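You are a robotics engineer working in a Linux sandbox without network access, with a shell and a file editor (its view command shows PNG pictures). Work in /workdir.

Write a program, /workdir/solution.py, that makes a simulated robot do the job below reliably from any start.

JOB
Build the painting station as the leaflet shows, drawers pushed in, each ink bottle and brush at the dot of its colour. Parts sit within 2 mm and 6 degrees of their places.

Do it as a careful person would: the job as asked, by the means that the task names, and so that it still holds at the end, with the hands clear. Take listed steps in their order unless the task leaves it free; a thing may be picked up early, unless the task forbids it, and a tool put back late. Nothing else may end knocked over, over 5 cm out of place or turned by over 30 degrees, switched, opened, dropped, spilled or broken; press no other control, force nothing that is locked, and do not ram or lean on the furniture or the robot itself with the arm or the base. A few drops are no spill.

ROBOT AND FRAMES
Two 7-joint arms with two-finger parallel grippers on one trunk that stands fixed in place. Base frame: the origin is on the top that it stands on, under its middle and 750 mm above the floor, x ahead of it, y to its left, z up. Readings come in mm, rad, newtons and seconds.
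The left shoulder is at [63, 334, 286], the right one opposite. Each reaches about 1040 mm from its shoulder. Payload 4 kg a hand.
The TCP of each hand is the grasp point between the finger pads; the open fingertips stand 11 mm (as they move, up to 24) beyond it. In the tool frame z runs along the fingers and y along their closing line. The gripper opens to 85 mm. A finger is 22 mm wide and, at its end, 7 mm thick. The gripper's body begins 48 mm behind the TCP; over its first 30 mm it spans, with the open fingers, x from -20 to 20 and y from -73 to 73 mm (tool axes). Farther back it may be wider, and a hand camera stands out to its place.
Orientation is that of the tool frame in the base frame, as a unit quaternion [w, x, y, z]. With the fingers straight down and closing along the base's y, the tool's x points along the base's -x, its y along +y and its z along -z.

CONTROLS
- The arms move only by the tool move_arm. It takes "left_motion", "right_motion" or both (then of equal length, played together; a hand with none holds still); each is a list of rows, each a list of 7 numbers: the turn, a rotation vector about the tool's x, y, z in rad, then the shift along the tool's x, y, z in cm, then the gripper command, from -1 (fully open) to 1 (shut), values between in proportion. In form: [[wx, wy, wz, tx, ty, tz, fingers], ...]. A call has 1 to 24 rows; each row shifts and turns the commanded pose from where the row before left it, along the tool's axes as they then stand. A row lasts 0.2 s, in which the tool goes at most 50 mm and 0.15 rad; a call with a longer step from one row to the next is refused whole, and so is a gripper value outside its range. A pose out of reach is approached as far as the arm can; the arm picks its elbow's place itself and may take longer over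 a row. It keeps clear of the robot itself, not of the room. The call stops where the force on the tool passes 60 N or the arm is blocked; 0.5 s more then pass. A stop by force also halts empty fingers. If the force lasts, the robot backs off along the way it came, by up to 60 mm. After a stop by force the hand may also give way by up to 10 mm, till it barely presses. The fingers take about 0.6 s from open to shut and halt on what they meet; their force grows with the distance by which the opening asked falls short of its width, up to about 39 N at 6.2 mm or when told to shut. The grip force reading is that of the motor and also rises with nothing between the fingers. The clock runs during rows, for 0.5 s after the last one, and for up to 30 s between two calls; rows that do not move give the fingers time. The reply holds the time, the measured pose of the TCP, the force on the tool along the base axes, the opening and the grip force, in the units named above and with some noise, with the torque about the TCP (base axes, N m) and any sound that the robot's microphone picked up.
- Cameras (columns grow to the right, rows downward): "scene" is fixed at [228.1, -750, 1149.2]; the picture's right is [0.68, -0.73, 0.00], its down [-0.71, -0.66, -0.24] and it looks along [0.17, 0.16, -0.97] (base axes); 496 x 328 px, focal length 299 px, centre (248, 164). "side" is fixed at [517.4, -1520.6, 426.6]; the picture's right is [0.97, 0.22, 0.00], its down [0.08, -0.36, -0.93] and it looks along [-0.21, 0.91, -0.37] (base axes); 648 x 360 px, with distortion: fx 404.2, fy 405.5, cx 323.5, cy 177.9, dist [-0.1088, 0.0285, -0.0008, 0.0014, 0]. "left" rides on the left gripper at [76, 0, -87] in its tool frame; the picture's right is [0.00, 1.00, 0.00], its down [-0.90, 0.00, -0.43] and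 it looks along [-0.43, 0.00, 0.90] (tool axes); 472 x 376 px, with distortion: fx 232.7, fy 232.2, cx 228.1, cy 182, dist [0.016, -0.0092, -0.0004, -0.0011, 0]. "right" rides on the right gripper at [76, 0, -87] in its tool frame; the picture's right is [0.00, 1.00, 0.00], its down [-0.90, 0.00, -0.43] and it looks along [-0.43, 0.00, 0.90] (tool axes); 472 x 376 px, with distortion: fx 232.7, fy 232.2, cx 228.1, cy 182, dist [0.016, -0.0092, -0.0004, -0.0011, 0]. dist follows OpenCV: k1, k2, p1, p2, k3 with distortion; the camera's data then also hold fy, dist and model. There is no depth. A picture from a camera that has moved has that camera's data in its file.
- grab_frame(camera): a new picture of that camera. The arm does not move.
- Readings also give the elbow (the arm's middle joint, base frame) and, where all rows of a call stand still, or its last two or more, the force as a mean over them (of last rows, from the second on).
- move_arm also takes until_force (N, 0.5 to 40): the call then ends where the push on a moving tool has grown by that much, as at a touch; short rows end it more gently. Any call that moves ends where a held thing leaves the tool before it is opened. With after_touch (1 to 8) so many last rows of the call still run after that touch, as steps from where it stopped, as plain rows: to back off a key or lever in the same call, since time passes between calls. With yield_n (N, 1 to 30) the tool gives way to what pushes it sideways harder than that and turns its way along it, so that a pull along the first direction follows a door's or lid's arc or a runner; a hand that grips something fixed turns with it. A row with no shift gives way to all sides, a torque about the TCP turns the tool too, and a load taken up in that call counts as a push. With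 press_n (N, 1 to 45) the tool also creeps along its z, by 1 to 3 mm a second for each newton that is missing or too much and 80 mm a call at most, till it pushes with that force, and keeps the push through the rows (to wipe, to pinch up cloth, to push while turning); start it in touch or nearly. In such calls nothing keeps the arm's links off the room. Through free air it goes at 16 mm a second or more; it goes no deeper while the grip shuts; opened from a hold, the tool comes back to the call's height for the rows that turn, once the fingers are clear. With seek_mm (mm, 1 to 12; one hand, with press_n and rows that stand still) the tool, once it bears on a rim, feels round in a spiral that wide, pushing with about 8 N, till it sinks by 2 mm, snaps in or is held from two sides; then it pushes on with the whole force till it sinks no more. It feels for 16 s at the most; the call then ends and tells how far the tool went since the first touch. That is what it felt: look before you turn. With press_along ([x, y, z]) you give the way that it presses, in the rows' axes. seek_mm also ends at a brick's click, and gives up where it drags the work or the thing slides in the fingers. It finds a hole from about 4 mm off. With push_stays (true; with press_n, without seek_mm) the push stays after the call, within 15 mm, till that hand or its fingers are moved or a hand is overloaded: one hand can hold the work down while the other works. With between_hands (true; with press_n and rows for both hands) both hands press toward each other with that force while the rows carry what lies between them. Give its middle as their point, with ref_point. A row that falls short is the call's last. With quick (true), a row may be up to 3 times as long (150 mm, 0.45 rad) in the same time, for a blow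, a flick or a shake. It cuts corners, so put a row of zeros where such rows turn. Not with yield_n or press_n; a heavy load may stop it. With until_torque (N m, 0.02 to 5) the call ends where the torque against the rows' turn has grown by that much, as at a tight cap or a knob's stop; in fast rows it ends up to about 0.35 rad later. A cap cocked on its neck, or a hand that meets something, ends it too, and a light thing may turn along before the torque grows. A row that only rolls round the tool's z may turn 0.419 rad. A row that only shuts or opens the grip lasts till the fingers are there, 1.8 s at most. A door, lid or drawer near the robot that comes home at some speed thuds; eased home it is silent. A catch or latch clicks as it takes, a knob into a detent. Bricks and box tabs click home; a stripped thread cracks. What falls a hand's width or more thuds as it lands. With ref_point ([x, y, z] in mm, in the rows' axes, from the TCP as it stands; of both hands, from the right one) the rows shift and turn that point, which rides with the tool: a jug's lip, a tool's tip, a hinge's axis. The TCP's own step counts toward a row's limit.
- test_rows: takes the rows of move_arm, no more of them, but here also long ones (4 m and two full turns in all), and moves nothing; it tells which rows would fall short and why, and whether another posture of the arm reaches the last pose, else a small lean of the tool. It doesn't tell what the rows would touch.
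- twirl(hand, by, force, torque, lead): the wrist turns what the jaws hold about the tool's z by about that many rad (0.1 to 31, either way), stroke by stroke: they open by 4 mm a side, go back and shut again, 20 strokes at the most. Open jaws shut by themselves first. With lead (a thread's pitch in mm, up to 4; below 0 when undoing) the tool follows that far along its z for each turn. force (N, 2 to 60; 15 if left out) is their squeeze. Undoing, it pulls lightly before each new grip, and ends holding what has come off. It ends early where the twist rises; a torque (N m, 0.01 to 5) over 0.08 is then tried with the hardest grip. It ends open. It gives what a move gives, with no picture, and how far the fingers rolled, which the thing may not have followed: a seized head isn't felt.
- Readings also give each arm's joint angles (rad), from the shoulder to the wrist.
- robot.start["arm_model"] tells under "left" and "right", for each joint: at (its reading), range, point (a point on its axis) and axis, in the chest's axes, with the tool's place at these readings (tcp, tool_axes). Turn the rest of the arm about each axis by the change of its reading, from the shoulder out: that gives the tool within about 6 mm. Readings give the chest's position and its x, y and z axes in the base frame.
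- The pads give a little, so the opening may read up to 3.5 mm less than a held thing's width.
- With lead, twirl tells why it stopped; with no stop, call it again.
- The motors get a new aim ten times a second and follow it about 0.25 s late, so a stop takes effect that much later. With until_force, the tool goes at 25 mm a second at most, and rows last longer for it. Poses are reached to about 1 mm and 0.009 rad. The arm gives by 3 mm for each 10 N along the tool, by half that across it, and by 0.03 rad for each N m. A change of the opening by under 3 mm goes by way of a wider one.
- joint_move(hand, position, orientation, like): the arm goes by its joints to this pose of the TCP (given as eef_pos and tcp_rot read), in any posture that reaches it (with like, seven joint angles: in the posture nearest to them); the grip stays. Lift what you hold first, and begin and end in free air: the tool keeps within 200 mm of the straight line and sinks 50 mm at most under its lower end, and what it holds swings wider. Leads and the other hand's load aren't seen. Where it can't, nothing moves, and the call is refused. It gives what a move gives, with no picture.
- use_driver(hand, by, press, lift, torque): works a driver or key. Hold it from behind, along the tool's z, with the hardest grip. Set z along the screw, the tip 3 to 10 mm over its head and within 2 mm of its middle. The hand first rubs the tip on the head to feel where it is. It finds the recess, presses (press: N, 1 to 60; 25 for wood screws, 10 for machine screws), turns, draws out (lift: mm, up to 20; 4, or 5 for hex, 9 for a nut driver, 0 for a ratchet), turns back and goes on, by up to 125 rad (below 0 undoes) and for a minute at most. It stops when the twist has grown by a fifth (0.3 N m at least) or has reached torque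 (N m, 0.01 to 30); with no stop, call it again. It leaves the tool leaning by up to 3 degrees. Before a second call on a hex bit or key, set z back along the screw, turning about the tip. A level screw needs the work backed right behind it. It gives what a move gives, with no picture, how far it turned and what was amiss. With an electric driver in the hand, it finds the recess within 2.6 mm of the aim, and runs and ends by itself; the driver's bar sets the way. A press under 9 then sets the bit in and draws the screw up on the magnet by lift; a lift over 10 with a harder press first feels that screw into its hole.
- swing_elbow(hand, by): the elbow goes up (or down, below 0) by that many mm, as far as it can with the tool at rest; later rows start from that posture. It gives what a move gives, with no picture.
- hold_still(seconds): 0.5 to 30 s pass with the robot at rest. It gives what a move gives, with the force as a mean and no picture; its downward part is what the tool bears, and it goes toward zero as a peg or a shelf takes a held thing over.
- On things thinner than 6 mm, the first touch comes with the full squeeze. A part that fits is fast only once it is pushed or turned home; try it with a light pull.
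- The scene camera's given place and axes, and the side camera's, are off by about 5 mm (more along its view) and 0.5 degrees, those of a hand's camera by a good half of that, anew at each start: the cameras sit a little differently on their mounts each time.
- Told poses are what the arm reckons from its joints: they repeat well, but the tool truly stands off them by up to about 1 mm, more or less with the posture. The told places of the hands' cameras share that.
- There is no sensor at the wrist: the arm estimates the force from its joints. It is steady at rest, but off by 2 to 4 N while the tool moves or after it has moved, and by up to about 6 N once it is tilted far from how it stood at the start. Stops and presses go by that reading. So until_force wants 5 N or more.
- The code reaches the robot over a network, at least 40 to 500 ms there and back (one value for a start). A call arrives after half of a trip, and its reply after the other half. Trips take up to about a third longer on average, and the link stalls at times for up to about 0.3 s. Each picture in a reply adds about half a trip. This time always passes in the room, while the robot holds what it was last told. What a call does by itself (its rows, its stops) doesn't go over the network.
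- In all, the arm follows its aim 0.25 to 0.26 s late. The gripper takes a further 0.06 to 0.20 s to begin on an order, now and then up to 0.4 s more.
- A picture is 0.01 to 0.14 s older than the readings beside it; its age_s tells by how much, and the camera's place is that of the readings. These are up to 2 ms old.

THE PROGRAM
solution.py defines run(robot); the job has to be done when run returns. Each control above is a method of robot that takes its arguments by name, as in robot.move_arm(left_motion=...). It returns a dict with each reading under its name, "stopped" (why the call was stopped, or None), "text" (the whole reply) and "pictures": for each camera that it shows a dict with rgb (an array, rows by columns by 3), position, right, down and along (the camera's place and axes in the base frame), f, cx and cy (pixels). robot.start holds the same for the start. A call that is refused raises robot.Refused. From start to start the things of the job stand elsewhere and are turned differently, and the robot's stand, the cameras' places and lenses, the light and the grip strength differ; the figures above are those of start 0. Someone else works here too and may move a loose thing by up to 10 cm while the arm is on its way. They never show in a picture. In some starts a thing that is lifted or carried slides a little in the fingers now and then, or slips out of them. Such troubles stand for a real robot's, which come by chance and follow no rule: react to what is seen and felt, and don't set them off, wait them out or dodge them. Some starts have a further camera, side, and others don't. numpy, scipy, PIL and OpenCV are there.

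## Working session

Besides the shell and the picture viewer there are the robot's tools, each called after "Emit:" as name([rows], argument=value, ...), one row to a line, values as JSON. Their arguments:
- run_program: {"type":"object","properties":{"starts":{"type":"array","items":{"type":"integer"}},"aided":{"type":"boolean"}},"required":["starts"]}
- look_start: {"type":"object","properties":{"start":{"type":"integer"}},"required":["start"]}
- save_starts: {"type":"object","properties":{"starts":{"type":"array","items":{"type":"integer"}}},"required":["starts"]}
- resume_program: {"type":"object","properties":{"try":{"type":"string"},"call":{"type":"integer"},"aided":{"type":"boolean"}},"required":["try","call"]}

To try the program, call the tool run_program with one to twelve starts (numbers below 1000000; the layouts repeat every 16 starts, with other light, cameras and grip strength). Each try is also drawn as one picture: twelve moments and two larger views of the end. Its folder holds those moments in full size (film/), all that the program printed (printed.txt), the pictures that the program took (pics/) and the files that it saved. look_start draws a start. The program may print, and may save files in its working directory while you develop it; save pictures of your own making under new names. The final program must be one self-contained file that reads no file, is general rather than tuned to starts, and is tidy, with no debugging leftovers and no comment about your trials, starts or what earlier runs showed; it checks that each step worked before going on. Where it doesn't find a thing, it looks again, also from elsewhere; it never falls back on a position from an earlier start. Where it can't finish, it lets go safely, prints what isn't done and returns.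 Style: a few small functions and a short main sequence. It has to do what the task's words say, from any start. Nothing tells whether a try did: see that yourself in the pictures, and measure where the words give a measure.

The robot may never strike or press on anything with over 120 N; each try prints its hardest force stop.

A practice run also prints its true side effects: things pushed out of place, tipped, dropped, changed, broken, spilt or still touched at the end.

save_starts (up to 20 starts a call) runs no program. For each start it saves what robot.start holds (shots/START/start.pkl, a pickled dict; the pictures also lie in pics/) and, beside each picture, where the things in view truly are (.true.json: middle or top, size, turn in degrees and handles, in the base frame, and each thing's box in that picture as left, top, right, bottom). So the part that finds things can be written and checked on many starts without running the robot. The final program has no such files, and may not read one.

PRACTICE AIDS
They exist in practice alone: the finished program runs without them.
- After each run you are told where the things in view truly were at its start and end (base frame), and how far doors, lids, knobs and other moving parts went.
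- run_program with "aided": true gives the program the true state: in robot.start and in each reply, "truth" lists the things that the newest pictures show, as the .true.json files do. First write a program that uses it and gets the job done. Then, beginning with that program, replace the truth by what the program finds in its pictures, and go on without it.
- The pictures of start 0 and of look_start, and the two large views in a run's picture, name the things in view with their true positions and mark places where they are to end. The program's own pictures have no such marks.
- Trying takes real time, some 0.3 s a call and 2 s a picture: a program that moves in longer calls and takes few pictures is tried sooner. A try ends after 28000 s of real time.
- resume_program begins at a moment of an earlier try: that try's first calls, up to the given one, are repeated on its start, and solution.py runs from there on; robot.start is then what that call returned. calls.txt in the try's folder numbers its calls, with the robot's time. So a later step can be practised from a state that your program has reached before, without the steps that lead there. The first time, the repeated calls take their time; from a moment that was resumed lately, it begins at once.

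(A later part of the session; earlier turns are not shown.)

```bash
cd /workdir && cat src/d_find.py src/e_arm.py src/f_plan.py
```

```text
# ---------------------------------------------------------------- finding things

# The range of each colour in log(R/G), log(B/G) and log G, taken relative to the green mat.
COLOURS = {'mat': ((-.3, .3), (-.2, .2), (-2.5, 1)), 'grey': ((.85, 1.1), (.18, .6), (-2, 1.5)),
           'wood': ((.8, 1.45), (-.45, 0), (.2, 2.5)), 'walnut': ((1.4, 1.9), (-.65, 0), (-4.2, -.4)),
           'yellow': ((.8, 1.55), (-9, -1), (-.6, 2.5)), 'orange': ((1.95, 3), (-9, -.55), (-1.6, 1.5)),
           'purple': ((1.4, 2.1), (1.4, 2.6), (-4, 1)), 'teal': ((-9, -.4), (.3, .7), (-3, 2)),
           'red': ((2.45, 9), (-.5, .45), (-5, -.3)), 'blue': ((-.7, 1), (1, 1.8), (-4, .5))}
CHANNEL = {name: k for k, name in enumerate(COLOURS)}
TABLE, MAT = 0, 9


def mat_colour(views):
    pixels = np.concatenate([view.image[view.free > 0] for view in views])
    red, green, blue = pixels.T
    on_mat = (green > 1.5 * red) & (green > 1.2 * blue) & (green > .02)
    if on_mat.mean() < .02:
        raise Trouble('the mat is not in view')
    return np.median(pixels[on_mat], 0)


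def likeness(view, pixels):
    """How like each of the colours these pixel values are."""
    red, green, blue = np.moveaxis(np.log((pixels + 1e-3) / view.camera.mat), -1, 0)
    tint = np.stack([red - green, blue - green, green], -1)[..., None, :]
    low, high = np.array(list(COLOURS.values()), np.float32).transpose(2, 0, 1)
    return np.exp(-.5 * (((tint - np.clip(tint, low, high)) / (.14, .14, .3)) ** 2).sum(-1))


def colour_match(shape, at, views, others=()):
    """How well the shape's coloured spots show in the views."""
    channels = np.array([CHANNEL[colour] for colour, _ in shape.colours])
    spots, values = carry(at, [spot for _, spot in shape.colours]), []
    for view in views:
        keep = view.shows(spots, others)
        alike = likeness(view, sample(view.image, view.project(spots[keep])))
        values += list(alike[np.arange(len(alike)), channels[keep]])
    return sum(values) / (len(values) + .5)


def rest_on(shape, turned, height):
    """The pose in which a shape, so turned and with its middle over the origin, rests at this height."""
    return pose((*-carry(turned, shape.middle)[:2], height - carry(turned, shape.corners)[:, 2].min())) @ turned


def floors(place, things):
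    """The heights at which something over this place may rest, among these things."""
    heights = [TABLE]
    for shape, at in things:
        outside = (np.abs(carry(inv(at), place)) - shape.corners.max(0))[:2].max()
        if shape.floor and outside < 8:
            heights = [at[2, 3] + shape.floor] + (heights if outside > -8 else [])
    return heights


def levelled(shape, at, things):
    """The pose set flat on each surface that the thing may lie on; none if it leans."""
    up = at[:3, np.abs(at[2, :3]).argmax()]
    up = up * np.sign(up[2])
    if shape.round and abs(at[2, 2]) < .7:
        up = unit(UP - at[:3, 2] * at[2, 2])
    middle = pose(carry(at, shape.middle))
    flat = middle @ tip_over(up, UP) @ inv(middle) @ at
    foot = carry(flat, shape.corners)[:, 2].min()
    return [raised(flat, z - foot) for z in floors(middle[:3, 3], things) if abs(z - foot) < 5.5 and angle(up, UP) < 4]


def score(shape, at, views, others):
    """From 0 to 1, how well the edges and colours in the views bear out this pose."""
    return agreement(shape, at, views, others) * min(1, .25 + 1.25 * colour_match(shape, at, views, others))


def locate(shape, guess, views, others, mat, off=3, reach=3):
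    """The pose of a resting thing near the guess, flat if that explains the views as well, and its score."""
    views = [view for view in views if view.shows(carry(guess, shape.points[::8]), ()).any()]
    if not views:
        return guess, 0
    free = fit(shape, guess, views, (off, off, 3, 8, 8, 2 * off), others, 1.7 * reach)
    starts = [(at, wide * reach) for at in levelled(shape, guess, [mat, *others]) for wide in (1, 2)]
    starts += [(at, 3) for at in levelled(shape, free, [mat, *others])]
    flats = [fit(shape, at, views, (off, off, .4, .2, .2, 2 * off), others, size) for at, size in starts]
    best = max(((at, score(shape, at, views, others)) for at in flats), key=lambda pair: pair[1], default=(free, 0))
    value = score(shape, free, views, others)
    return (free, value) if value > best[1] + (.05 if np.abs(free[2, :3]).max() < .9975 else .2) else best


def in_view(shape, at, views, others):
    return max(view.shows(carry(at, shape.points[::4]), others).mean() for view in views) > .5


def clashes(shape, at, others):
    """Whether the core of a shape at this pose would lie inside one of the others."""
    core = carry(at, shape.middle + .35 * (shape.points[::4] - shape.middle))
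    return any(other.holds(carry(inv(there), core), 1.5).mean() > .3 for other, there in others)


class Chart:
    """What several views show of a stretch of the table, mapped onto level planes."""
    CELL = 3

    def __init__(self, views, xs, ys):
        self.views = views
        self.grid = np.mgrid[xs[0]:xs[1]:self.CELL, ys[0]:ys[1]:self.CELL, 0:1.][..., 0].transpose(1, 2, 0)
        self.tints = [likeness(view, cv2.GaussianBlur(view.image, (0, 0), .6)).astype(np.float32) for view in views]
        self.spots, self.edges, self.votes = map(functools.cache, (self.spots, self.edges, self.votes))

    def merged(self, height, maps):
        """The mean of the views' maps, each counted where its view shows the plane."""
        seen = [sample(view.free, view.project(self.grid + UP * height))[..., None] for view in self.views]
        total = sum(weight * values for weight, values in zip(seen, maps)) / (sum(seen) + .3)
        return np.ascontiguousarray(np.moveaxis(total, -1, 0))

    def colours(self, height):
        return self.merged(height, (sample(tint, view.project(self.grid + UP * height))
                                    for view, tint in zip(self.views, self.tints)))

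    def spots(self, height):
        """How far each colour stands out from its surroundings."""
        return [plane - .9 * cv2.blur(plane, (21, 21)) for plane in self.colours(height)]

    def edges(self, height):
        """Edge strength times the cosine and the sine of twice the edge's direction."""
        fine, maps = cv2.resize(self.grid, None, fx=2, fy=2) + UP * height, []
        for view in self.views:
            flat = np.log(sample(view.image, view.project(fine)) + view.camera.dark)
            dx, dy = (cv2.Sobel(flat, -1, *order, scale=.25) for order in ((0, 1), (1, 0)))
            field = np.stack([(dy * dy - dx * dx).sum(2), -2 * (dx * dy).sum(2)], -1)
            field /= (dx * dx + dy * dy).sum(2, keepdims=True) + .06
            maps.append(cv2.resize(cv2.GaussianBlur(field, (0, 0), .8), self.grid.shape[1::-1]))
        return self.merged(height, maps)

    def find_mat(self):
        green = (self.colours(MAT)[CHANNEL['mat']] > .5).astype(np.uint8)
        green = cv2.morphologyEx(green, cv2.MORPH_OPEN, np.ones((5, 5)))
        middle, sides, yaw = cv2.minAreaRect(self.grid[green > 0, :2].astype(np.float32))
        return holder_shape(*np.add(sides, self.CELL), MAT, MAT), pose((*middle, 0)) @ spin(yaw)

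    def add(self, total, values, point, weight):
        """Adds to each cell the value that lies at the offset `point` from it."""
        (i, j), (rows, columns) = np.round(point[:2] / self.CELL).astype(int), total.shape
        total[max(0, -i):rows - max(0, i), max(0, -j):columns - max(0, j)] += \
            np.float32(weight) * values[max(0, i):rows - max(0, -i), max(0, j):columns - max(0, -j)]

    def votes(self, shape, rest, height):
        """The poses in which the shape, resting so, best explains the edges and colours, with their votes."""
        at = rest_on(shape, shape.rests[rest], height)
        shown = shape.outline(at, UP * 900)[0]
        shown = shown[np.abs(shape.tangents[shown] @ at[2, :3]) < .2]
        shown = shown[np.linspace(0, len(shown) - 1, min(len(shown), 48)).astype(int)]
        size = norm(carry(at, shape.corners)[:, :2], axis=1).max()
        share = min(.6, size / 50)
        yaws = np.linspace(0, 360, 1 if shape.round and rest == 0 else int(size * 1.3), endpoint=False)
        totals = np.zeros((len(yaws), *self.grid.shape[:2]), np.float32)
        for yaw, total in zip(yaws, totals):
            turned = spin(yaw) @ at
            for point, (x, y, _) in zip(carry(turned, shape.points[shown]), shape.tangents[shown] @ turned[:3, :3].T):
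                for values, weight in zip(self.edges(3 * round(point[2] / 3)), (x * x - y * y, 2 * x * y)):
                    self.add(total, values, point, weight * share / len(shown))
            for colour, spot in shape.colours:
                point = carry(turned, spot)
                self.add(total, self.spots(3 * round(point[2] / 3))[CHANNEL[colour]], point,
                         (1 - share) / len(shape.colours))
        best = cv2.GaussianBlur(totals.max(0), (0, 0), .3 if share > .3 else 1.2)
        peaks = sorted(zip(*np.nonzero(best == cv2.dilate(best, np.ones((7, 7))))), key=lambda cell: -best[cell])
        return [(best[cell], pose(self.grid[cell]) @ spin(yaws[totals[:, cell[0], cell[1]].argmax()]) @ at)
                for cell in peaks[:30]]

    def find_base(self, mat):
        """Roughly where the base is; each view is judged alone, as they need not agree before calibration."""
        guesses = [at @ spin(turn) for _, at in self.votes(BASE, 0, MAT)[:2] for turn in (0, 180)]
        fits = [[locate(BASE, at, [view], [], mat, 6, 5) for view in self.views] for at in guesses]
        return max(max(fits, key=lambda row: sum(value for _, value in row)), key=lambda pair: pair[1])[0]

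    def find(self, shape, others, mat, heights=(TABLE, MAT + 2)):
        """The pose of a thing of this shape that is none of the others, or None."""
        def possible(at):
            middle, low = carry(at, shape.middle), carry(at, shape.corners)[:, 2].min() < MAT / 2
            beyond = (np.abs(carry(inv(mat[1]), middle)) - mat[0].corners.max(0))[:2].max()
            return ((beyond > -shape.radius / 2 if low else beyond < shape.radius / 4)
                    and middle[0] < carry(mat[1], mat[0].corners)[:, 0].max() + 22 and not clashes(shape, at, others))

        best, found = .5, None
        for rest in range(len(shape.rests)):
            votes = sorted((vote for z in heights for vote in self.votes(shape, rest, z)), key=lambda vote: -vote[0])
            for guess in itertools.islice((at for _, at in votes if possible(at)), 6):
                at, value = locate(shape, guess, self.views, others, mat)
                if value > best and possible(at):
                    best, found = value, at
                if best > .85:
                    break
            if best > .72:
                break
        return found


# ---------------------------------------------------------------- the arm

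UPPER_ARM, FOREARM, HAND = 420.8, 314.3, 309
DOWN = pose(turn=(0, 180, 0))
EASY_RANGE = np.array([(-130, 70), (-12, 120), (-90, 90), (20, 143), (-110, 110), (10, 112), (-160, 160)])


def rows_between(a, b):
    """How many rows a brisk move from one pose to the other takes."""
    step = inv(a) @ b
    return max(norm(step[:3, 3]) / 36, norm(carry(step, -UP * HAND) + UP * HAND) / 36, norm(turn_of(step)) / 8)


def straight(a, b, pace=1):
    """The poses, one for each row, along the line from a to b."""
    step, count = inv(a) @ b, int(rows_between(a, b) / pace) + 1
    return [a @ pose(step[:3, 3] * k / count, turn_of(step) * k / count) for k in range(1, count + 1)]


def tool_in(reply, hand):
    w, *xyz = reply[hand + '_tcp_rot']
    return pose(reply[hand + '_eef_pos'], Rotation.from_quat([*xyz, w]).as_rotvec(degrees=True))


class Arm:
    """The right arm with its gripper and camera."""

    def __init__(self, robot):
        self.robot, self.opening = robot, 85
        self.note(robot.start)
        swivel, pivot = robot.start['arm_model']['right']['point'][:2]
        self.shoulder = np.add(robot.start['chest position'], (*swivel[:2], pivot[2]))
        self.camera = Camera(self.tool, robot.start['pictures']['right'])

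    def note(self, reply):
        self.tool, self.width = tool_in(reply, 'right'), reply['right_width']
        self.angles, self.stopped = np.degrees(reply['right_joint angles']), reply['stopped']

    def joints(self, tool):
        """The joint angles that reach a pose with the elbow straight up."""
        x, y, z = wrist = carry(tool, -UP * HAND) - self.shoulder
        elbow = np.arccos(np.clip((wrist @ wrist - UPPER_ARM ** 2 - FOREARM ** 2) / (2 * UPPER_ARM * FOREARM), -1, 1))
        lift = np.arctan2(np.hypot(x, y), z) - np.arctan2(FOREARM * np.sin(elbow), UPPER_ARM + FOREARM * np.cos(elbow))
        swing, lift, elbow = np.degrees([np.arctan2(y, x), lift, elbow])
        hand = tilt(-lift - elbow) @ spin(-swing) @ tool
        roll, twist = np.degrees([np.arctan2(hand[1, 2], hand[0, 2]), np.arctan2(-hand[2, 1], hand[2, 0])])
        return np.array([swing, lift, 0, elbow, -roll, angle(hand[:3, 2], UP), -twist])

    def tool_at(self, joints):
        swing, lift, _, elbow, roll, bend, twist = joints
        wrist = pose(self.shoulder) @ spin(swing) @ tilt(lift) @ pose(UP * UPPER_ARM) @ tilt(elbow) @ pose(UP * FOREARM)
        return wrist @ spin(-roll) @ tilt(bend) @ spin(180 - twist) @ pose(UP * HAND)

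    def strain(self, tool):
        """How awkward a pose is: nothing if it is easy to reach, infinite if it is out of reach."""
        slack = np.abs(EASY_RANGE.T - self.joints(tool).clip(*EASY_RANGE.T)).min(0)
        return np.sum(np.maximum(1 - slack / (20, 15, 20, 10, 20, 15, 20), 0) ** 2) if slack.all() else np.inf

    def arc(self, target):
        """Poses on the way to the target that turn all joints evenly, within their ranges."""
        first, last = self.joints(self.tool), self.joints(target)
        first[6] += 360 * round((self.angles[6] - first[6]) / 360)
        poses = [self.tool_at(joints) for joints in np.linspace(first, last, 9)]
        count = int(8.3 * max(map(rows_between, poses, poses[1:]))) + 2
        poses = [self.tool_at(joints) for joints in np.linspace(first, last, count)]
        return [raised(at, z - at[2, 3]) for at, z in zip(poses, np.linspace(self.tool[2, 3], target[2, 3], count))]

    def follow(self, poses, pace=1, **options):
        """Moves from pose to pose in straight lines; tells whether it got through without a stop."""
        path = [self.tool]
        for target in poses:
            path += straight(path[-1], target, pace)
        steps = [inv(a) @ b for a, b in zip(path, path[1:])]
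        rows = [[*np.radians(turn_of(step)).tolist(), *(step[:3, 3] / 10).tolist(), 1 - self.opening / 42.5]
                for step in steps]
        for k in range(0, len(rows), 24):
            self.note(self.robot.move_arm(right_motion=rows[k:k + 24], **options))
            if self.stopped:
                return False
        if rows_between(self.tool, path[-1]) > .12:
            self.note(self.robot.hold_still(seconds=.6))
        return True

    def go(self, *poses, pace=1):
        if not self.follow(poses, pace):
            raise Trouble(f'the arm was stopped ({self.stopped})')

    def set_fingers(self, opening):
        self.opening = float(min(opening, 85))
        self.go(self.tool, self.tool, self.tool)

    def unwind(self):
        """Brings the elbow back up if it has wandered to the side."""
        if abs(self.angles[2]) > 40:
            *xyz, w = Rotation.from_matrix(self.tool[:3, :3]).as_quat().tolist()
            with contextlib.suppress(self.robot.Refused):
                self.note(self.robot.joint_move(hand='right', position=self.tool[:3, 3].tolist(), orientation=[w, *xyz],
                                                like=np.radians(self.joints(self.tool)).tolist()))

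    def look(self):
        view = View(self.camera, self.robot.grab_frame(camera='right')['pictures']['right'], self.width)
        self.tool = view.tool
        return view


def make_room(robot):
    """Moves the left hand to its own side of the table."""
    shift = tool_in(robot.start, 'left')[:3, :3].T @ (0, 3.6, 0)
    robot.move_arm(left_motion=[[0, 0, 0, *shift.tolist(), -1]] * 7)


# ---------------------------------------------------------------- choosing grips and ways

def skin(solids, spacing):
    """Points spread over the faces of these solids."""
    points = []
    for solid in solids:
        for a, b, c in solid[ConvexHull(solid).simplices]:
            n = int(max(norm(b - a), norm(c - a), norm(c - b)) / spacing) + 1
            points += [a + (b - a) * i / n + (c - a) * j / n for i in range(n + 1) for j in range(n + 1 - i)]
    return np.array(points)[np.unique(np.round(np.array(points) / spacing * 2), axis=0, return_index=True)[1]]


@functools.cache
def hand_skin(opening):
    return np.vstack([*fingers(opening), skin(fingers(opening), 4), skin(HAND_BODY, 8)])


class Heights:
    """How high things stand, seen from above and widened by a margin; the leaflet and the arm's column included."""
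    CELL, CORNER, SIZE = 2, np.array([-200, -1300]), np.array([500, 700])

    def __init__(self, arm, things, margin):
        x, y = np.indices(self.SIZE) * self.CELL + self.CORNER[:, None, None]
        column = np.hypot(x - arm.shoulder[0], y - arm.shoulder[1]) < 58
        self.map = np.zeros(self.SIZE, np.float32)
        for solid in sorted((carry(at, s) for shape, at in things for s in shape.solids), key=lambda s: s[:, 2].max()):
            cv2.fillConvexPoly(self.map, cv2.convexHull(self.cells(solid)[:, ::-1].copy()), solid[:, 2].max())
        self.map = np.maximum(self.map, np.where(column, 380, np.clip((125 - x) / .56, 0, 290))).astype(np.float32)
        self.map = cv2.dilate(self.map, cv2.getStructuringElement(cv2.MORPH_ELLIPSE, (margin + 1,) * 2))

    def cells(self, points):
        return np.round((points[:, :2] - self.CORNER) / self.CELL).clip(0, self.SIZE - 1).astype(np.int32)

    def gap(self, at, points, floor=0):
        """How far these points, carried to the pose, could sink before they touch."""
        points = carry(at, points)
        return (points[:, 2] - np.maximum(self.map[tuple(self.cells(points).T)], floor)).min()


# A move: what it costs, the tool's pose at the grasp, the part's pose in the tool, its width there, and its target.
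Move = collections.namedtuple('Move', 'cost tool hold width target', defaults=(np.inf, None, None, None, None))


def cheapest(moves):
    return min(moves, key=lambda move: move.cost, default=Move())


def hangs_down(tool):
    """Whether the fingers point downward and close about level."""
    return tool[2, 2] < -.42 and abs(tool[2, 1]) < .52


class Planner:
    """Weighs the ways to take a part and to set it down among the other things."""

    def __init__(self, arm, part, others):
        self.arm, self.part = arm, part
        self.tight, self.wide = Heights(arm, others, 2), Heights(arm, others, 8)

    def cost(self, tool, *openings):
        """How awkward it is to come down to this pose with the fingers so far open."""
        strain = self.arm.strain(tool) + self.arm.strain(raised(tool, 100)) / 2 if hangs_down(tool) else np.inf
        if strain == np.inf or min(self.tight.gap(tool, hand_skin(opening)) for opening in openings) < .5:
            return np.inf
        crowded = self.wide.gap(tool, hand_skin(max(openings))) < 0
        return strain + crowded + (angle(tool[:3, 2], -UP) / 25) ** 2

    def grasp(self, at, own, width, depth, aim, lean):
        """The grasp of the part at this pose, as deep as the ground allows."""
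        tool = at @ aim @ tilt(lean) @ pose(UP * (depth - fingertip(width)))
        if not hangs_down(tool):
            return Move()
        pads = np.vstack(fingers(width)[0:3:2])
        tool = raised(tool, max(0, 1.8 - self.tight.gap(tool, pads)))
        bite = (at @ aim)[2, 3] - carry(tool, pads)[:, 2].min()
        if bite < 1 or own.gap(tool, hand_skin(width + OPEN_TO_TAKE)) < 0:
            return Move()
        detour = abs(self.arm.joints(tool)[6] - self.arm.angles[6]) / 300
        off_centre = norm(aim[:2, 3]) / 25 + abs(tool[2, 1]) * 4
        cost = self.cost(tool, width, width + OPEN_TO_TAKE) + detour + off_centre + 3 / bite
        return Move(cost, tool, inv(tool) @ at, width)

    def grasps(self, at):
        """The best grasp for each way of holding the part that lies at this pose."""
        own = Heights(self.arm, [(self.part.shape, raised(at, 4))], 2)
        if self.part.shape.round:
            at = at @ spin(np.degrees(np.arctan2(at[2, 1], at[2, 0])))
        found = [cheapest(self.grasp(at @ turn, own, *grip, lean) for turn in self.part.turns)
                 for grip in self.part.grips for lean in (-8, 8, *range(-180, 180, 15))]
        return [move for move in found if move.cost < np.inf]

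    def best(self, grasps, target, *via):
        """The cheapest move from one of the grasps to the target."""
        moves = []
        for move, turn in itertools.product(grasps, self.part.turns):
            cost = max(self.cost(at @ turn @ inv(move.hold), move.width, move.width + OPEN_TO_LEAVE) for at in (target, *via))
            if cost < np.inf:
                cost += self.blindness(target @ turn, move.hold)
                moves.append(move._replace(cost=move.cost + cost, target=target @ turn))
        return cheapest(moves)

    def blindness(self, at, hold):
        """How badly the camera sees a part so held just above this pose: end on, or with its foot hidden."""
        eye = carry(inv(hold), self.arm.camera.mount[:3, 3])
        hidden = self.tight.gap(raised(at, self.part.sink + 7), line((0, 0, 0), eye, 3)) < 0
        return max(0, 25 - angle(unit(eye), UP)) / 8 + 1.5 * hidden

    def rests(self):
        """Poses in which the part can rest on a free stretch of the mat, in easy reach."""
        shape = self.part.shape
        room = cv2.distanceTransform((np.abs(self.tight.map - MAT) < 1).astype(np.uint8), cv2.DIST_L2, 5) * Heights.CELL
        x, y = np.indices(room.shape) * Heights.CELL + Heights.CORNER[:, None, None]
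        unease = np.abs(np.hypot(x - self.arm.shoulder[0], y - self.arm.shoulder[1]) - 450)
        best = np.argmax(np.minimum(room, shape.radius + 40) - unease / 10)
        return [pose((x.flat[best], y.flat[best], 0)) @ spin(yaw) @ rest_on(shape, turned, MAT) for turned in self.part.rests
                for yaw in range(0, 360, 360 if shape.round and abs(turned[2, 2]) > .9 else 45)]

    def move(self, grasps, goals, detour=False):
        """The part's next move: to one of its goals, earlier ones preferred, or else to a handier rest on the way."""
        def to_goal(grasps):
            moves = [self.best(grasps, *goal) for goal in goals]
            return cheapest(move._replace(cost=move.cost + .7 * k) for k, move in enumerate(moves))

        direct = to_goal(grasps)
        grasps, plans = [grasps], [direct._replace(cost=direct.cost + 30 * detour)]
        if plans[0].cost > 7:
            rests = self.rests()
            grasps += map(self.grasps, rests)
            plans += map(to_goal, grasps[1:])
            hops = [[self.best(choice, rest) for rest in rests] for choice in grasps]
            for _ in range(3):
                plans = [cheapest([plan, *(hop._replace(cost=hop.cost + 3 + then.cost) for hop, then in zip(row, plans[1:]))])
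                         for plan, row in zip(plans, hops)]
        if plans[0].cost == np.inf:
            raise Trouble('no grip reaches it')
        return plans[0]
```

```bash
cd /workdir && cat dev/hook.py dev/h.py dev/lg.py dev/show.py dev/mk.py; python dev/lg.py 015 brief
```

```text
# ================= dev hook
import pickle as _p, time as _t, sys as _s, traceback as _tb, builtins as _b, os as _os
np.set_printoptions(precision=2, suppress=True, linewidth=200)
_S = dict(n=0, bench=None, calls=0, time=0, truth=None, last=None)
_LOG = open('log.txt', 'w')
def print(*a):
    _b.print('[%d %ds c%d]' % (_S['n'], _S['time'], _S['calls']), *a, file=_LOG, flush=True)
class _Robot:
    def __init__(s, r): s.r, s.start, s.Refused = r, r.start, r.Refused
    def __getattr__(s, name):
        def call(**k):
            o = getattr(s.r, name)(**k); _S['calls'] += 1; _S['time'] = o.get('time', _S['time']); _S['truth'] = o.get('truth', _S['truth'])
            if name != 'grab_frame':
                _S['last'] = {a: b for a, b in o.items() if a != 'pictures'}
                if name != 'move_arm': print('     ', name, np.degrees(o['right_joint angles']).round())
                if o.get('stopped') and 'until_force' not in k: print('      stopped:', o['stopped'])
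                for l in o['text'].split('\n'):
                    if any(w in l.lower() for w in ('sound', 'heard', 'short', 'thud', 'click')): print('      text:', l[:150])
            return o
        return call
def _state(b):
    return dict(at=[t.at for t in b.things], fitted=[t.fitted for t in b.things], held=None if b.held is None else b.things.index(b.held), hold=b.hold, held_width=b.held_width,
                mat=None if b.mat is None else (b.mat[0].corners.max(0), b.mat[1]), told=b.arm.camera.told, mount=b.arm.camera.mount, green=b.arm.camera.mat,
                width=b.arm.width, opening=b.arm.opening, shoulder=b.arm.shoulder, calls=_S['calls'], angles=b.arm.angles)
_look = Arm.look
def _logged_look(self):
    v = _look(self); f = _s._getframe(1)
    tag = f.f_code.co_name + ('<' + f.f_back.f_code.co_name)
    _p.dump(dict(picture=v.picture, state=_state(_S['bench']), tag=tag, truth=_S['truth'], last=_S['last']), open('v%03d.pkl' % _S['n'], 'wb')); _S['n'] += 1
    return v
Arm.look = _logged_look
_init = Bench.__init__
def _logged_init(self, robot): _init(self, robot); _S['bench'] = self
Bench.__init__ = _logged_init
_plan = Builder.plan
def _logged_plan(self, part, *a):
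    m = _plan(self, part, *a)
    if _s._getframe(1).f_locals.get('value', 0) > .5: print('   plan', part.name, part.at[:3, 3].round(1), 'score %.2f cost %.1f tilt %.0f/%.0f' % (_s._getframe(1).f_locals['value'], m.cost, angle(m.tool[:3, 2], -UP), angle((m.target @ inv(m.hold))[:3, 2], -UP)))
    return m
Builder.plan = _logged_plan
_mh = Bench.measure_hold
def _logged_mh(self, view, *a, **k):
    h = self.hold; r = _mh(self, view, *a, **k); d = self.hold @ inv(h); d[:3, 3] = self.hold[:3, 3] - h[:3, 3]
    print('   hold', d[:3, 3].round(2), turn_of(d).round(1), 'agree %.2f' % agreement(self.held.shape, view.tool @ self.hold, [view], self.others(self.held))); return r
Bench.measure_hold = _logged_mh
_mg = Bench.measure_goal
def _logged_mg(self, part, view):
    g0 = self.base.at @ part.goal; g = _mg(self, part, view); d = inv(g0) @ g
    print('   goal', d[:3, 3].round(2), turn_of(d).round(1), 'agree %.2f' % agreement(BASE, self.base.at, [view], self.others(self.base))); return g
Bench.measure_goal = _logged_mg
_run = run
def run(robot):
    t0 = _t.time()
    try: _run(_Robot(robot))
    except Exception: print(_tb.format_exc()); _b.print(_tb.format_exc()[-90:])
    print('end, real', round(_t.time() - t0), 'cpu', round(_t.process_time()))
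import sys, glob, pickle, types, time, os
import numpy as np, cv2
sys.path.insert(0,'/workdir')
from tools import mont
np.set_printoptions(precision=2,suppress=True,linewidth=170)
def build():
    src=''.join(open(f).read() for f in sorted(glob.glob('/workdir/src/?_*.py')))
    t='/workdir/dev/sol%d.tmp'%os.getpid(); open(t,'w').write(src); os.replace(t,'/workdir/dev/sol.py')
build()
sys.path.insert(0,'/workdir/dev')
from sol import *
import sol
RUNS=sorted(glob.glob('/workdir/runs/012_start*'))+['/workdir/runs/010_start98','/workdir/runs/010_start100','/workdir/runs/011_start96']
def tool_of(o):
    q=o['right_tcp_rot']; return pose(o['right_eef_pos'],Rotation.from_quat([*q[1:],q[0]]).as_rotvec(degrees=True))
def rd(run,i): return pickle.load(open(f'{run}/o{i:03d}.pkl','rb'))
def loadrun(run,ids):
    os_=[rd(run,i) for i in ids]
    st=pickle.load(open('/workdir/shots/1/start.pkl','rb'))
    cam=Camera(tool_of(os_[0]['last']),os_[0]['pictures']['right']) if 'last' in os_[0] else Camera(tool_of(st),st['pictures']['right'])
    return cam,[View(cam,o['pictures']['right'],o['last']['right_width'] if 'last' in o else 85) for o in os_]
def draw(view,items,s=3,box=None,others=()):
    im=np.ascontiguousarray(np.asarray(view.picture['rgb'])[...,::-1]); im=(255*(im/255)**.75).astype(np.uint8)
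    im=cv2.resize(im,None,fx=s,fy=s,interpolation=cv2.INTER_CUBIC)
    m=cv2.resize(view.free,None,fx=s,fy=s,interpolation=cv2.INTER_NEAREST); im[cv2.Canny((m*255).astype(np.uint8),50,100)>0]=(255,128,0)
    for shape,at in items:
        e=Edges(view,shape,at,[o for o in list(items)+list(others) if o[1] is not at],2); px=view.project(carry(at,e.points)); ok=(abs(e.misses(at))<.8)&(e.weights>.1)
        for p,k in zip(px,ok): cv2.circle(im,tuple(int(v) for v in (((p+.5)*s-.5)*16).round()),14 if s>2 else 8,(255,255,255) if k else (0,0,255),-1,16,4)
    if box is not None:
        c=view.project(np.array(box[0],float)); r=box[1]; im=cv2.getRectSubPix(im,(2*r*s,2*r*s),tuple(float(v) for v in (c+.5)*s))
    return im
KIND={'station base':BASE,'station upright':UPRIGHT,'bottle deck':DECK,'little drawer':DRAWER,'rail post':POST,'brush rail':RAIL,'water pot':POT}
for k in INKS: KIND[k+' ink bottle']=bottle_shape(k)
KIND['red mop brush']=brush_shape('red')
def tpose(t):
    s=KIND[t['name']]; return pose(t['centre'])@spin(t['yaw'])@pose(-s.middle)
class _R: start=pickle.load(open('/workdir/shots/0/start.pkl','rb'))
def rundir(r): return sorted(glob.glob('/workdir/runs/%s*'%r))[-1]
def restore(r,n):
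    """-> bench, view, record"""
    d=pickle.load(open(f'{rundir(r)}/v{n:03d}.pkl','rb')); s=d['state']; b=Builder(_R); b.held_width=s.get('held_width',s['width']); cam=b.arm.camera
    cam.told,cam.mount,cam.mat=s['told'],s['mount'],s['green']
    for t,at,f in zip(b.things,s['at'],s['fitted']): t.at,t.fitted=at,f
    b.held=None if s['held'] is None else b.things[s['held']]; b.hold=s['hold']
    if s['mat']: b.mat=(holder_shape(s['mat'][0][0]*2,s['mat'][0][1]*2,9,9),s['mat'][1])
    b.arm.width,b.arm.opening,b.arm.angles=s['width'],s['opening'],s['angles']
    v=View(cam,d['picture'],s['width']); b.arm.tool=v.tool
    return b,v,d
def label(im,t): cv2.putText(im,t,(4,14),0,.5,(0,255,255),1,16); return im
# lg.py run [brief] : compact log
import sys,re,glob
for run in sorted(glob.glob('/workdir/runs/%s*'%sys.argv[1])):
    out=''; brief='brief' in sys.argv
    for l in open(run+'/log.txt'):
        m=re.match(r'\[(\d+) (\d+)s c(\d+)\] +(.*)',l)
        if not m: out+='\n'+l.rstrip()[:150]; continue
        n,t,c,r=m.groups(); w=r.split()[0]; N=[float(x) for x in re.findall(r'-?\d+\.?\d*',r)]; f=lambda v:','.join(('%.1f'%x).replace('0.0','0').replace('-0,','0,') for x in v)
        if w in('hold_still',): continue
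        if w=='joint_move': out+=' JM'
        elif w=='plan': out+=f' P{N[-4]*100:.0f} z{N[-5]:.0f} t{N[-2]:.0f}/{N[-1]:.0f}' if not brief or N[-4]<.65 else ''
        elif w=='hold': out+=f' h({f(N[:3])};{f(N[4:5])}){N[6]*100:.0f}' if (not brief and (max(map(abs,N[:5]))>.45)) or N[6]<.55 or max(map(abs,N[:5]))>2.5 else '' if brief else f' h{N[6]*100:.0f}'
        elif w=='goal': out+=f' g({f(N[:3])}){N[6]*100:.0f}' if max(map(abs,N[:3]))>(1.8 if brief else .7) or N[6]<.7 else ''
        elif w=='seat': out+=f' S({f(N[:3])})'+('!' if 'True' in r else '') if not brief or max(map(abs,N[:3]))>1.8 else ''
        elif w=='push': out+=f' U({f(N[:3])})'+('!' if 'True' in r else '') if not brief or 'True' in r else ''
        elif w=='sits': out+=f' V({f(N[:3])}){N[6]*100:.0f}' if not brief or N[6]<.6 or max(map(abs,N[:3]))>1.3 else ''
        elif ':' in r or w=='end,': out+=f' <{n} {t}s {r[:90]}>'
        else: out+=('; ' if brief else '\n')+f'{n} {r[:3]}'
    print('==',run[14:],out)
# show.py run n n n ... [s=2] [c=3] [raw] [box=l,t,r,b]
from h import *
o=dict(a.split('=') for a in sys.argv[2:] if '=' in a); s=int(o.get('s',1)); ims=[]
for n in [int(a) for a in sys.argv[2:] if a.isdigit()]:
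    b,v,d=restore(sys.argv[1],n); im=draw(v,[] if 'raw' in sys.argv else b.others(),s)
    if 'box' in o: l,t,r,bt=[int(x)*s for x in o['box'].split(',')]; im=im[t:bt,l:r].copy()
    ims.append(label(im,f"{n} {d['tag']}"))
mont(ims,'/workdir/v/a.png',int(o.get('c',3)))
import glob,sys
src=''.join(open(f).read() for f in sorted(glob.glob('/workdir/src/?_*.py')))
if 'final' not in sys.argv: src+=open('/workdir/dev/hook.py').read()
compile(src,'s','exec'); open('/workdir/solution.py','w').write(src); print(len(src.splitlines()),'lines')
== 015_start0  JM JM; 12 upr; 18 upr; 24 upr; 30 dec; 36 dra; 41 dra JM; 49 pos JM h(-0.2,-0,-0.1;-0.3)53; 55 pos; 61 rai; 67 wat; 73 yel; 79 ora V(1.8,-0,0)79; 85 pur h(-3.9,-0.1,1.2;0.1)72 P62 z19 t45/45 h(-1.7,-0.1,2.2;-5.2)79 <91 566s purple bottle: it has shifted in the fingers> S(-0.6,-0.3,7.2)! <94 576s purple bottle: it did not go in> S(-0.3,0.9,6.9)! <97 586s purple bottle: it did not go in> <119 816s Traceback (most recent call last):>
  File "solution.py", line 1216, in run
    try: _run(_Robot(robot))
         ~~~~^^^^^^^^^^^^^^^
  File "solution.py", line 1159, in run
    builder.fit_part(part)
    ~~~~~~~~~~~~~~~~^^^^^^
  File "solution.py", line 1150, in fit_part
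    raise Trouble(f'the {part.name} could not be fitted')
<run_path>.Trouble: the purple bottle could not be fitted
 <119 816s end, real 1338 cpu 134>
== 015_start1  JM JM; 12 upr h(-0.7,-0.2,-0;0)47 S(-0.1,-0.2,11.0)! <17 107s upright: it did not go in> S(-1.0,-0.2,11.1)! <20 116s upright: it did not go in> S(-1.2,0.2,11.4)! <23 125s upright: it did not go in> <48 307s Traceback (most recent call last):>
  File "solution.py", line 1216, in run
    try: _run(_Robot(robot))
         ~~~~^^^^^^^^^^^^^^^
  File "solution.py", line 1159, in run
    builder.fit_part(part)
    ~~~~~~~~~~~~~~~~^^^^^^
  File "solution.py", line 1150, in fit_part
    raise Trouble(f'the {part.name} could not be fitted')
<run_path>.Trouble: the upright could not be fitted
 <48 307s end, real 539 cpu 72>
== 015_start4  JM JM; 12 upr; 18 upr; 24 upr; 30 dec JM; 36 dra JM; 41 dra; 46 pos h(-0.3,0.1,-0.2;-0.5)51; 52 pos; 58 rai JM; 64 wat JM; 70 yel JM h(-14.4,-0.2,-6.8;-30)75 S(14.7,0.2,6.1) <75 359s yellow bottle: it did not go in> JM S(0.3,-0.9,8.2)! <78 377s yellow bottle: it did not go in> S(0.7,-0.9,8.7)! <81 384s yellow bottle: it did not go in> JM JM <109 609s Traceback (most recent call last):>
  File "solution.py", line 1216, in run
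    try: _run(_Robot(robot))
         ~~~~^^^^^^^^^^^^^^^
  File "solution.py", line 1159, in run
    builder.fit_part(part)
    ~~~~~~~~~~~~~~~~^^^^^^
  File "solution.py", line 1150, in fit_part
    raise Trouble(f'the {part.name} could not be fitted')
<run_path>.Trouble: the yellow bottle could not be fitted
 <109 609s end, real 1085 cpu 112>
== 015_start9  JM JM; 12 upr; 18 upr JM; 24 upr JM; 30 dec JM; 36 dra JM JM; 44 dra JM V(-0.1,0.4,-0)46; 52 pos JM h(0.1,0,0.1;0.2)53; 58 pos; 64 rai; 70 wat JM P58 z6 t31/30 h(-0.9,-0.5,-0.6;-0.1)36 JM h(-2.1,-0.3,0.7;0.4)51 h(-0.3,0,0.1;-0.5)49 h(4.0,0,13.6;-6.2)50 S(3.6,-0.2,-15.8) <75 431s water pot: it did not go in> h(-0.5,-0.1,0.5;-0.9)44 h(-0.1,0.1,0.3;-0.4)47 h(-0.2,-0.1,0;-0.3)46 S(0.2,-1.1,-2.4) V(-0.4,0.7,0.1)29; 88 yel h(2.6,-0.1,-2.0;0.1)75 S(-3.0,-0.3,1.3); 94 ora V(1.3,0.1,0.1)80; 100 pur S(-3.7,-0.5,1.9); 106 tea h(3.1,0.1,0.4;3.1)67 S(-3.4,0,-0.9); 112 red h(2.6,0.1,-1.4;0)81 h(0.1,0.2,-3.7;0.9)73 S(-2.1,-0.4,10.2)! <117 611s red brush: it did not go in> S(2.7,-1.0,13.5)! <120 622s red brush: it did not go in> h(0.4,0.2,-3.9;1.1)75 S(-1.9,-0.1,7.7)! <123 632s red brush: it did not go in> S(-0.6,-0.9,7.9)! <126 646s red brush: it did not go in> S(0.1,-0.6,9.3)! <129 656s red brush: it did not go in> S(-1.0,-0.3,7.5)! <132 666s red brush: it did not go in> S(0.6,-0.2,6.8)! <135 676s red brush: it did not go in> S(-0.2,0.9,7.5)! <138 696s red brush: it did not go in> <138 697s red brush: no grip reaches it> <138 702s red brush: no grip reaches it> <138 707s red brush: no grip reaches it> <138 712s red brush: no grip reaches it> <138 717s Traceback (most recent call last):>
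  File "solution.py", line 1216, in run
    try: _run(_Robot(robot))
         ~~~~^^^^^^^^^^^^^^^
  File "solution.py", line 1159, in run
    builder.fit_part(part)
    ~~~~~~~~~~~~~~~~^^^^^^
  File "solution.py", line 1150, in fit_part
    raise Trouble(f'the {part.name} could not be fitted')
<run_path>.Trouble: the red brush could not be fitted
 <138 717s end, real 1336 cpu 99>
```

```bash
cd /workdir && sed -n '/upright$/,$p' runs/015_start1/log.txt | grep -v hold_still | head -60 | cut -c1-150; cd dev && python show.py 015_start1 13 14 15 16 s=2 c=2
```

```text
[12 56s c29] upright
[13 91s c31]    plan upright [ 194.8 -880.5   12.7] score 0.86 cost 0.3 tilt 0/0
[14 97s c35]    hold [-0.69 -0.19 -0.01] [-0.   0.   0.4] agree 0.47
[15 103s c39]    hold [-0.07  0.2   0.17] [-0.2 -0.2 -0.1] agree 0.75
[15 103s c39]    goal [-1.27  0.25  0.16] [-0.  -0.1 -0.3] agree 0.88
[16 105s c41]    hold [-0.08 -0.01 -0.15] [-0.  -0.2  0. ] agree 0.75
[16 105s c41]    goal [-0.35  0.41  0.65] [-0.   0.1  0.2] agree 0.89
[17 107s c43]    hold [-0.02 -0.03 -0.16] [ 0.  -0.1  0. ] agree 0.70
[17 107s c43]    seat [-0.07 -0.25 11.01] [ 0.2 -0.3  0.1] True
[17 107s c43] upright: it did not go in
[18 112s c47]    hold [0.22 0.05 0.12] [-0.1  0.3 -0.1] agree 0.77
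[18 112s c47]    goal [ 0.3  -0.31 -0.06] [-0.  -0.  -0.2] agree 0.88
[19 114s c49]    hold [-0.11  0.01 -0.14] [-0.  -0.3  0. ] agree 0.75
[19 114s c49]    goal [-0.34  0.05  0.29] [0.  0.1 0.2] agree 0.88
[20 116s c51]    hold [ 0.21  0.03 -0.1 ] [-0.   0.3 -0. ] agree 0.70
[20 116s c51]    seat [-0.98 -0.18 11.14] [-0.2 -0.   0.1] True
[20 116s c51] upright: it did not go in
[21 121s c55]    hold [0.01 0.02 0.05] [-0.  -0.1 -0.1] agree 0.78
[21 121s c55]    goal [ 0.09 -0.17 -0.3 ] [ 0.  -0.  -0.1] agree 0.87
[22 122s c57]    hold [-0.11 -0.04 -0.13] [ 0.  -0.2  0. ] agree 0.79
[22 122s c57]    goal [-0.1   0.35  0.23] [-0.   0.1  0.2] agree 0.88
[23 125s c59]    hold [ 0.17 -0.05 -0.08] [ 0.1  0.3 -0. ] agree 0.74
[23 125s c59]    seat [-1.18  0.16 11.38] [0.1 0.5 0.1] True
[23 125s c59] upright: it did not go in
[24 134s c63]    hold [0.2  0.14 0.08] [-0.1  0.3 -0. ] agree 0.73
[25 142s c68]    plan upright [ 425.2 -489.6    9.1] score 0.93 cost 0.3 tilt 0/0
[26 149s c72]    hold [-0.04  0.58 -0.  ] [-0.1 -0.   0.1] agree 0.75
[27 155s c76]    hold [ 0.   -0.03 -0.06] [-0. -0.  0.] agree 0.75
[28 163s c81]    plan upright [ 425.  -490.8    9. ] score 0.91 cost 0.3 tilt 0/0
[29 169s c85]    hold [0.08 0.24 0.01] [-0.1 -0.  -0.2] agree 0.78
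[30 176s c89]    hold [-0.04 -0.05  0.02] [-0.  -0.1 -0. ] agree 0.79
[31 183s c94]    plan upright [ 424.6 -490.     9.1] score 0.90 cost 0.3 tilt 0/0
[32 189s c98]    hold [-0.26  0.77  0.  ] [ 0.1 -0.1 -0. ] agree 0.78
[33 196s c102]    hold [-0.14 -0.11 -0.  ] [ 0.1 -0.3  0. ] agree 0.79
[34 204s c107]    plan upright [ 423.6 -489.7    9.1] score 0.93 cost 0.3 tilt 0/0
[35 211s c111]    hold [-0.06  0.85  0.  ] [-0.  -0.1  0.1] agree 0.82
[36 217s c115]    hold [ 0.03 -0.01 -0.  ] [-0.  0.  0.] agree 0.80
[37 226s c120]    plan upright [ 424.5 -490.     9.1] score 0.93 cost 0.3 tilt 0/0
[38 232s c124]    hold [-0.47  0.63  0.  ] [ 0.1 -0.  -0.2] agree 0.77
[39 238s c128]    hold [ 0.04 -0.14 -0.03] [0.2 0.1 0. ] agree 0.62
[40 247s c133]    plan upright [ 424.8 -490.7    9.1] score 0.91 cost 0.3 tilt 0/0
[41 253s c137]    hold [0.13 0.74 0.  ] [ 0.1 -0.   0. ] agree 0.81
[42 259s c141]    hold [ 0.07 -0.08 -0.02] [ 0.1  0.1 -0. ] agree 0.74
[43 267s c146]    plan upright [ 424.6 -489.7    9.1] score 0.92 cost 0.3 tilt 0/0
[44 273s c150]    hold [-0.22  0.92 -0.01] [ 0.1 -0.   0.2] agree 0.80
[45 280s c154]    hold [ 0.02 -0.14 -0.09] [ 0.1 -0.   0. ] agree 0.75
[46 287s c159]    plan upright [ 423.9 -489.8    9.1] score 0.93 cost 0.3 tilt 0/0
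[47 294s c163]    hold [-0.1   0.95  0.  ] [ 0.1 -0.1 -0.1] agree 0.78
[48 300s c167]    hold [ 0.17 -0.07  0.02] [ 0.1  0.4 -0. ] agree 0.74
[48 307s c170] Traceback (most recent call last):
  File "solution.py", line 1216, in run
    try: _run(_Robot(robot))
         ~~~~^^^^^^^^^^^^^^^
  File "solution.py", line 1159, in run
    builder.fit_part(part)
    ~~~~~~~~~~~~~~~~^^^^^^
  File "solution.py", line 1150, in fit_part
    raise Trouble(f'the {part.name} could not be fitted')
<run_path>.Trouble: the upright could not be fitted
```

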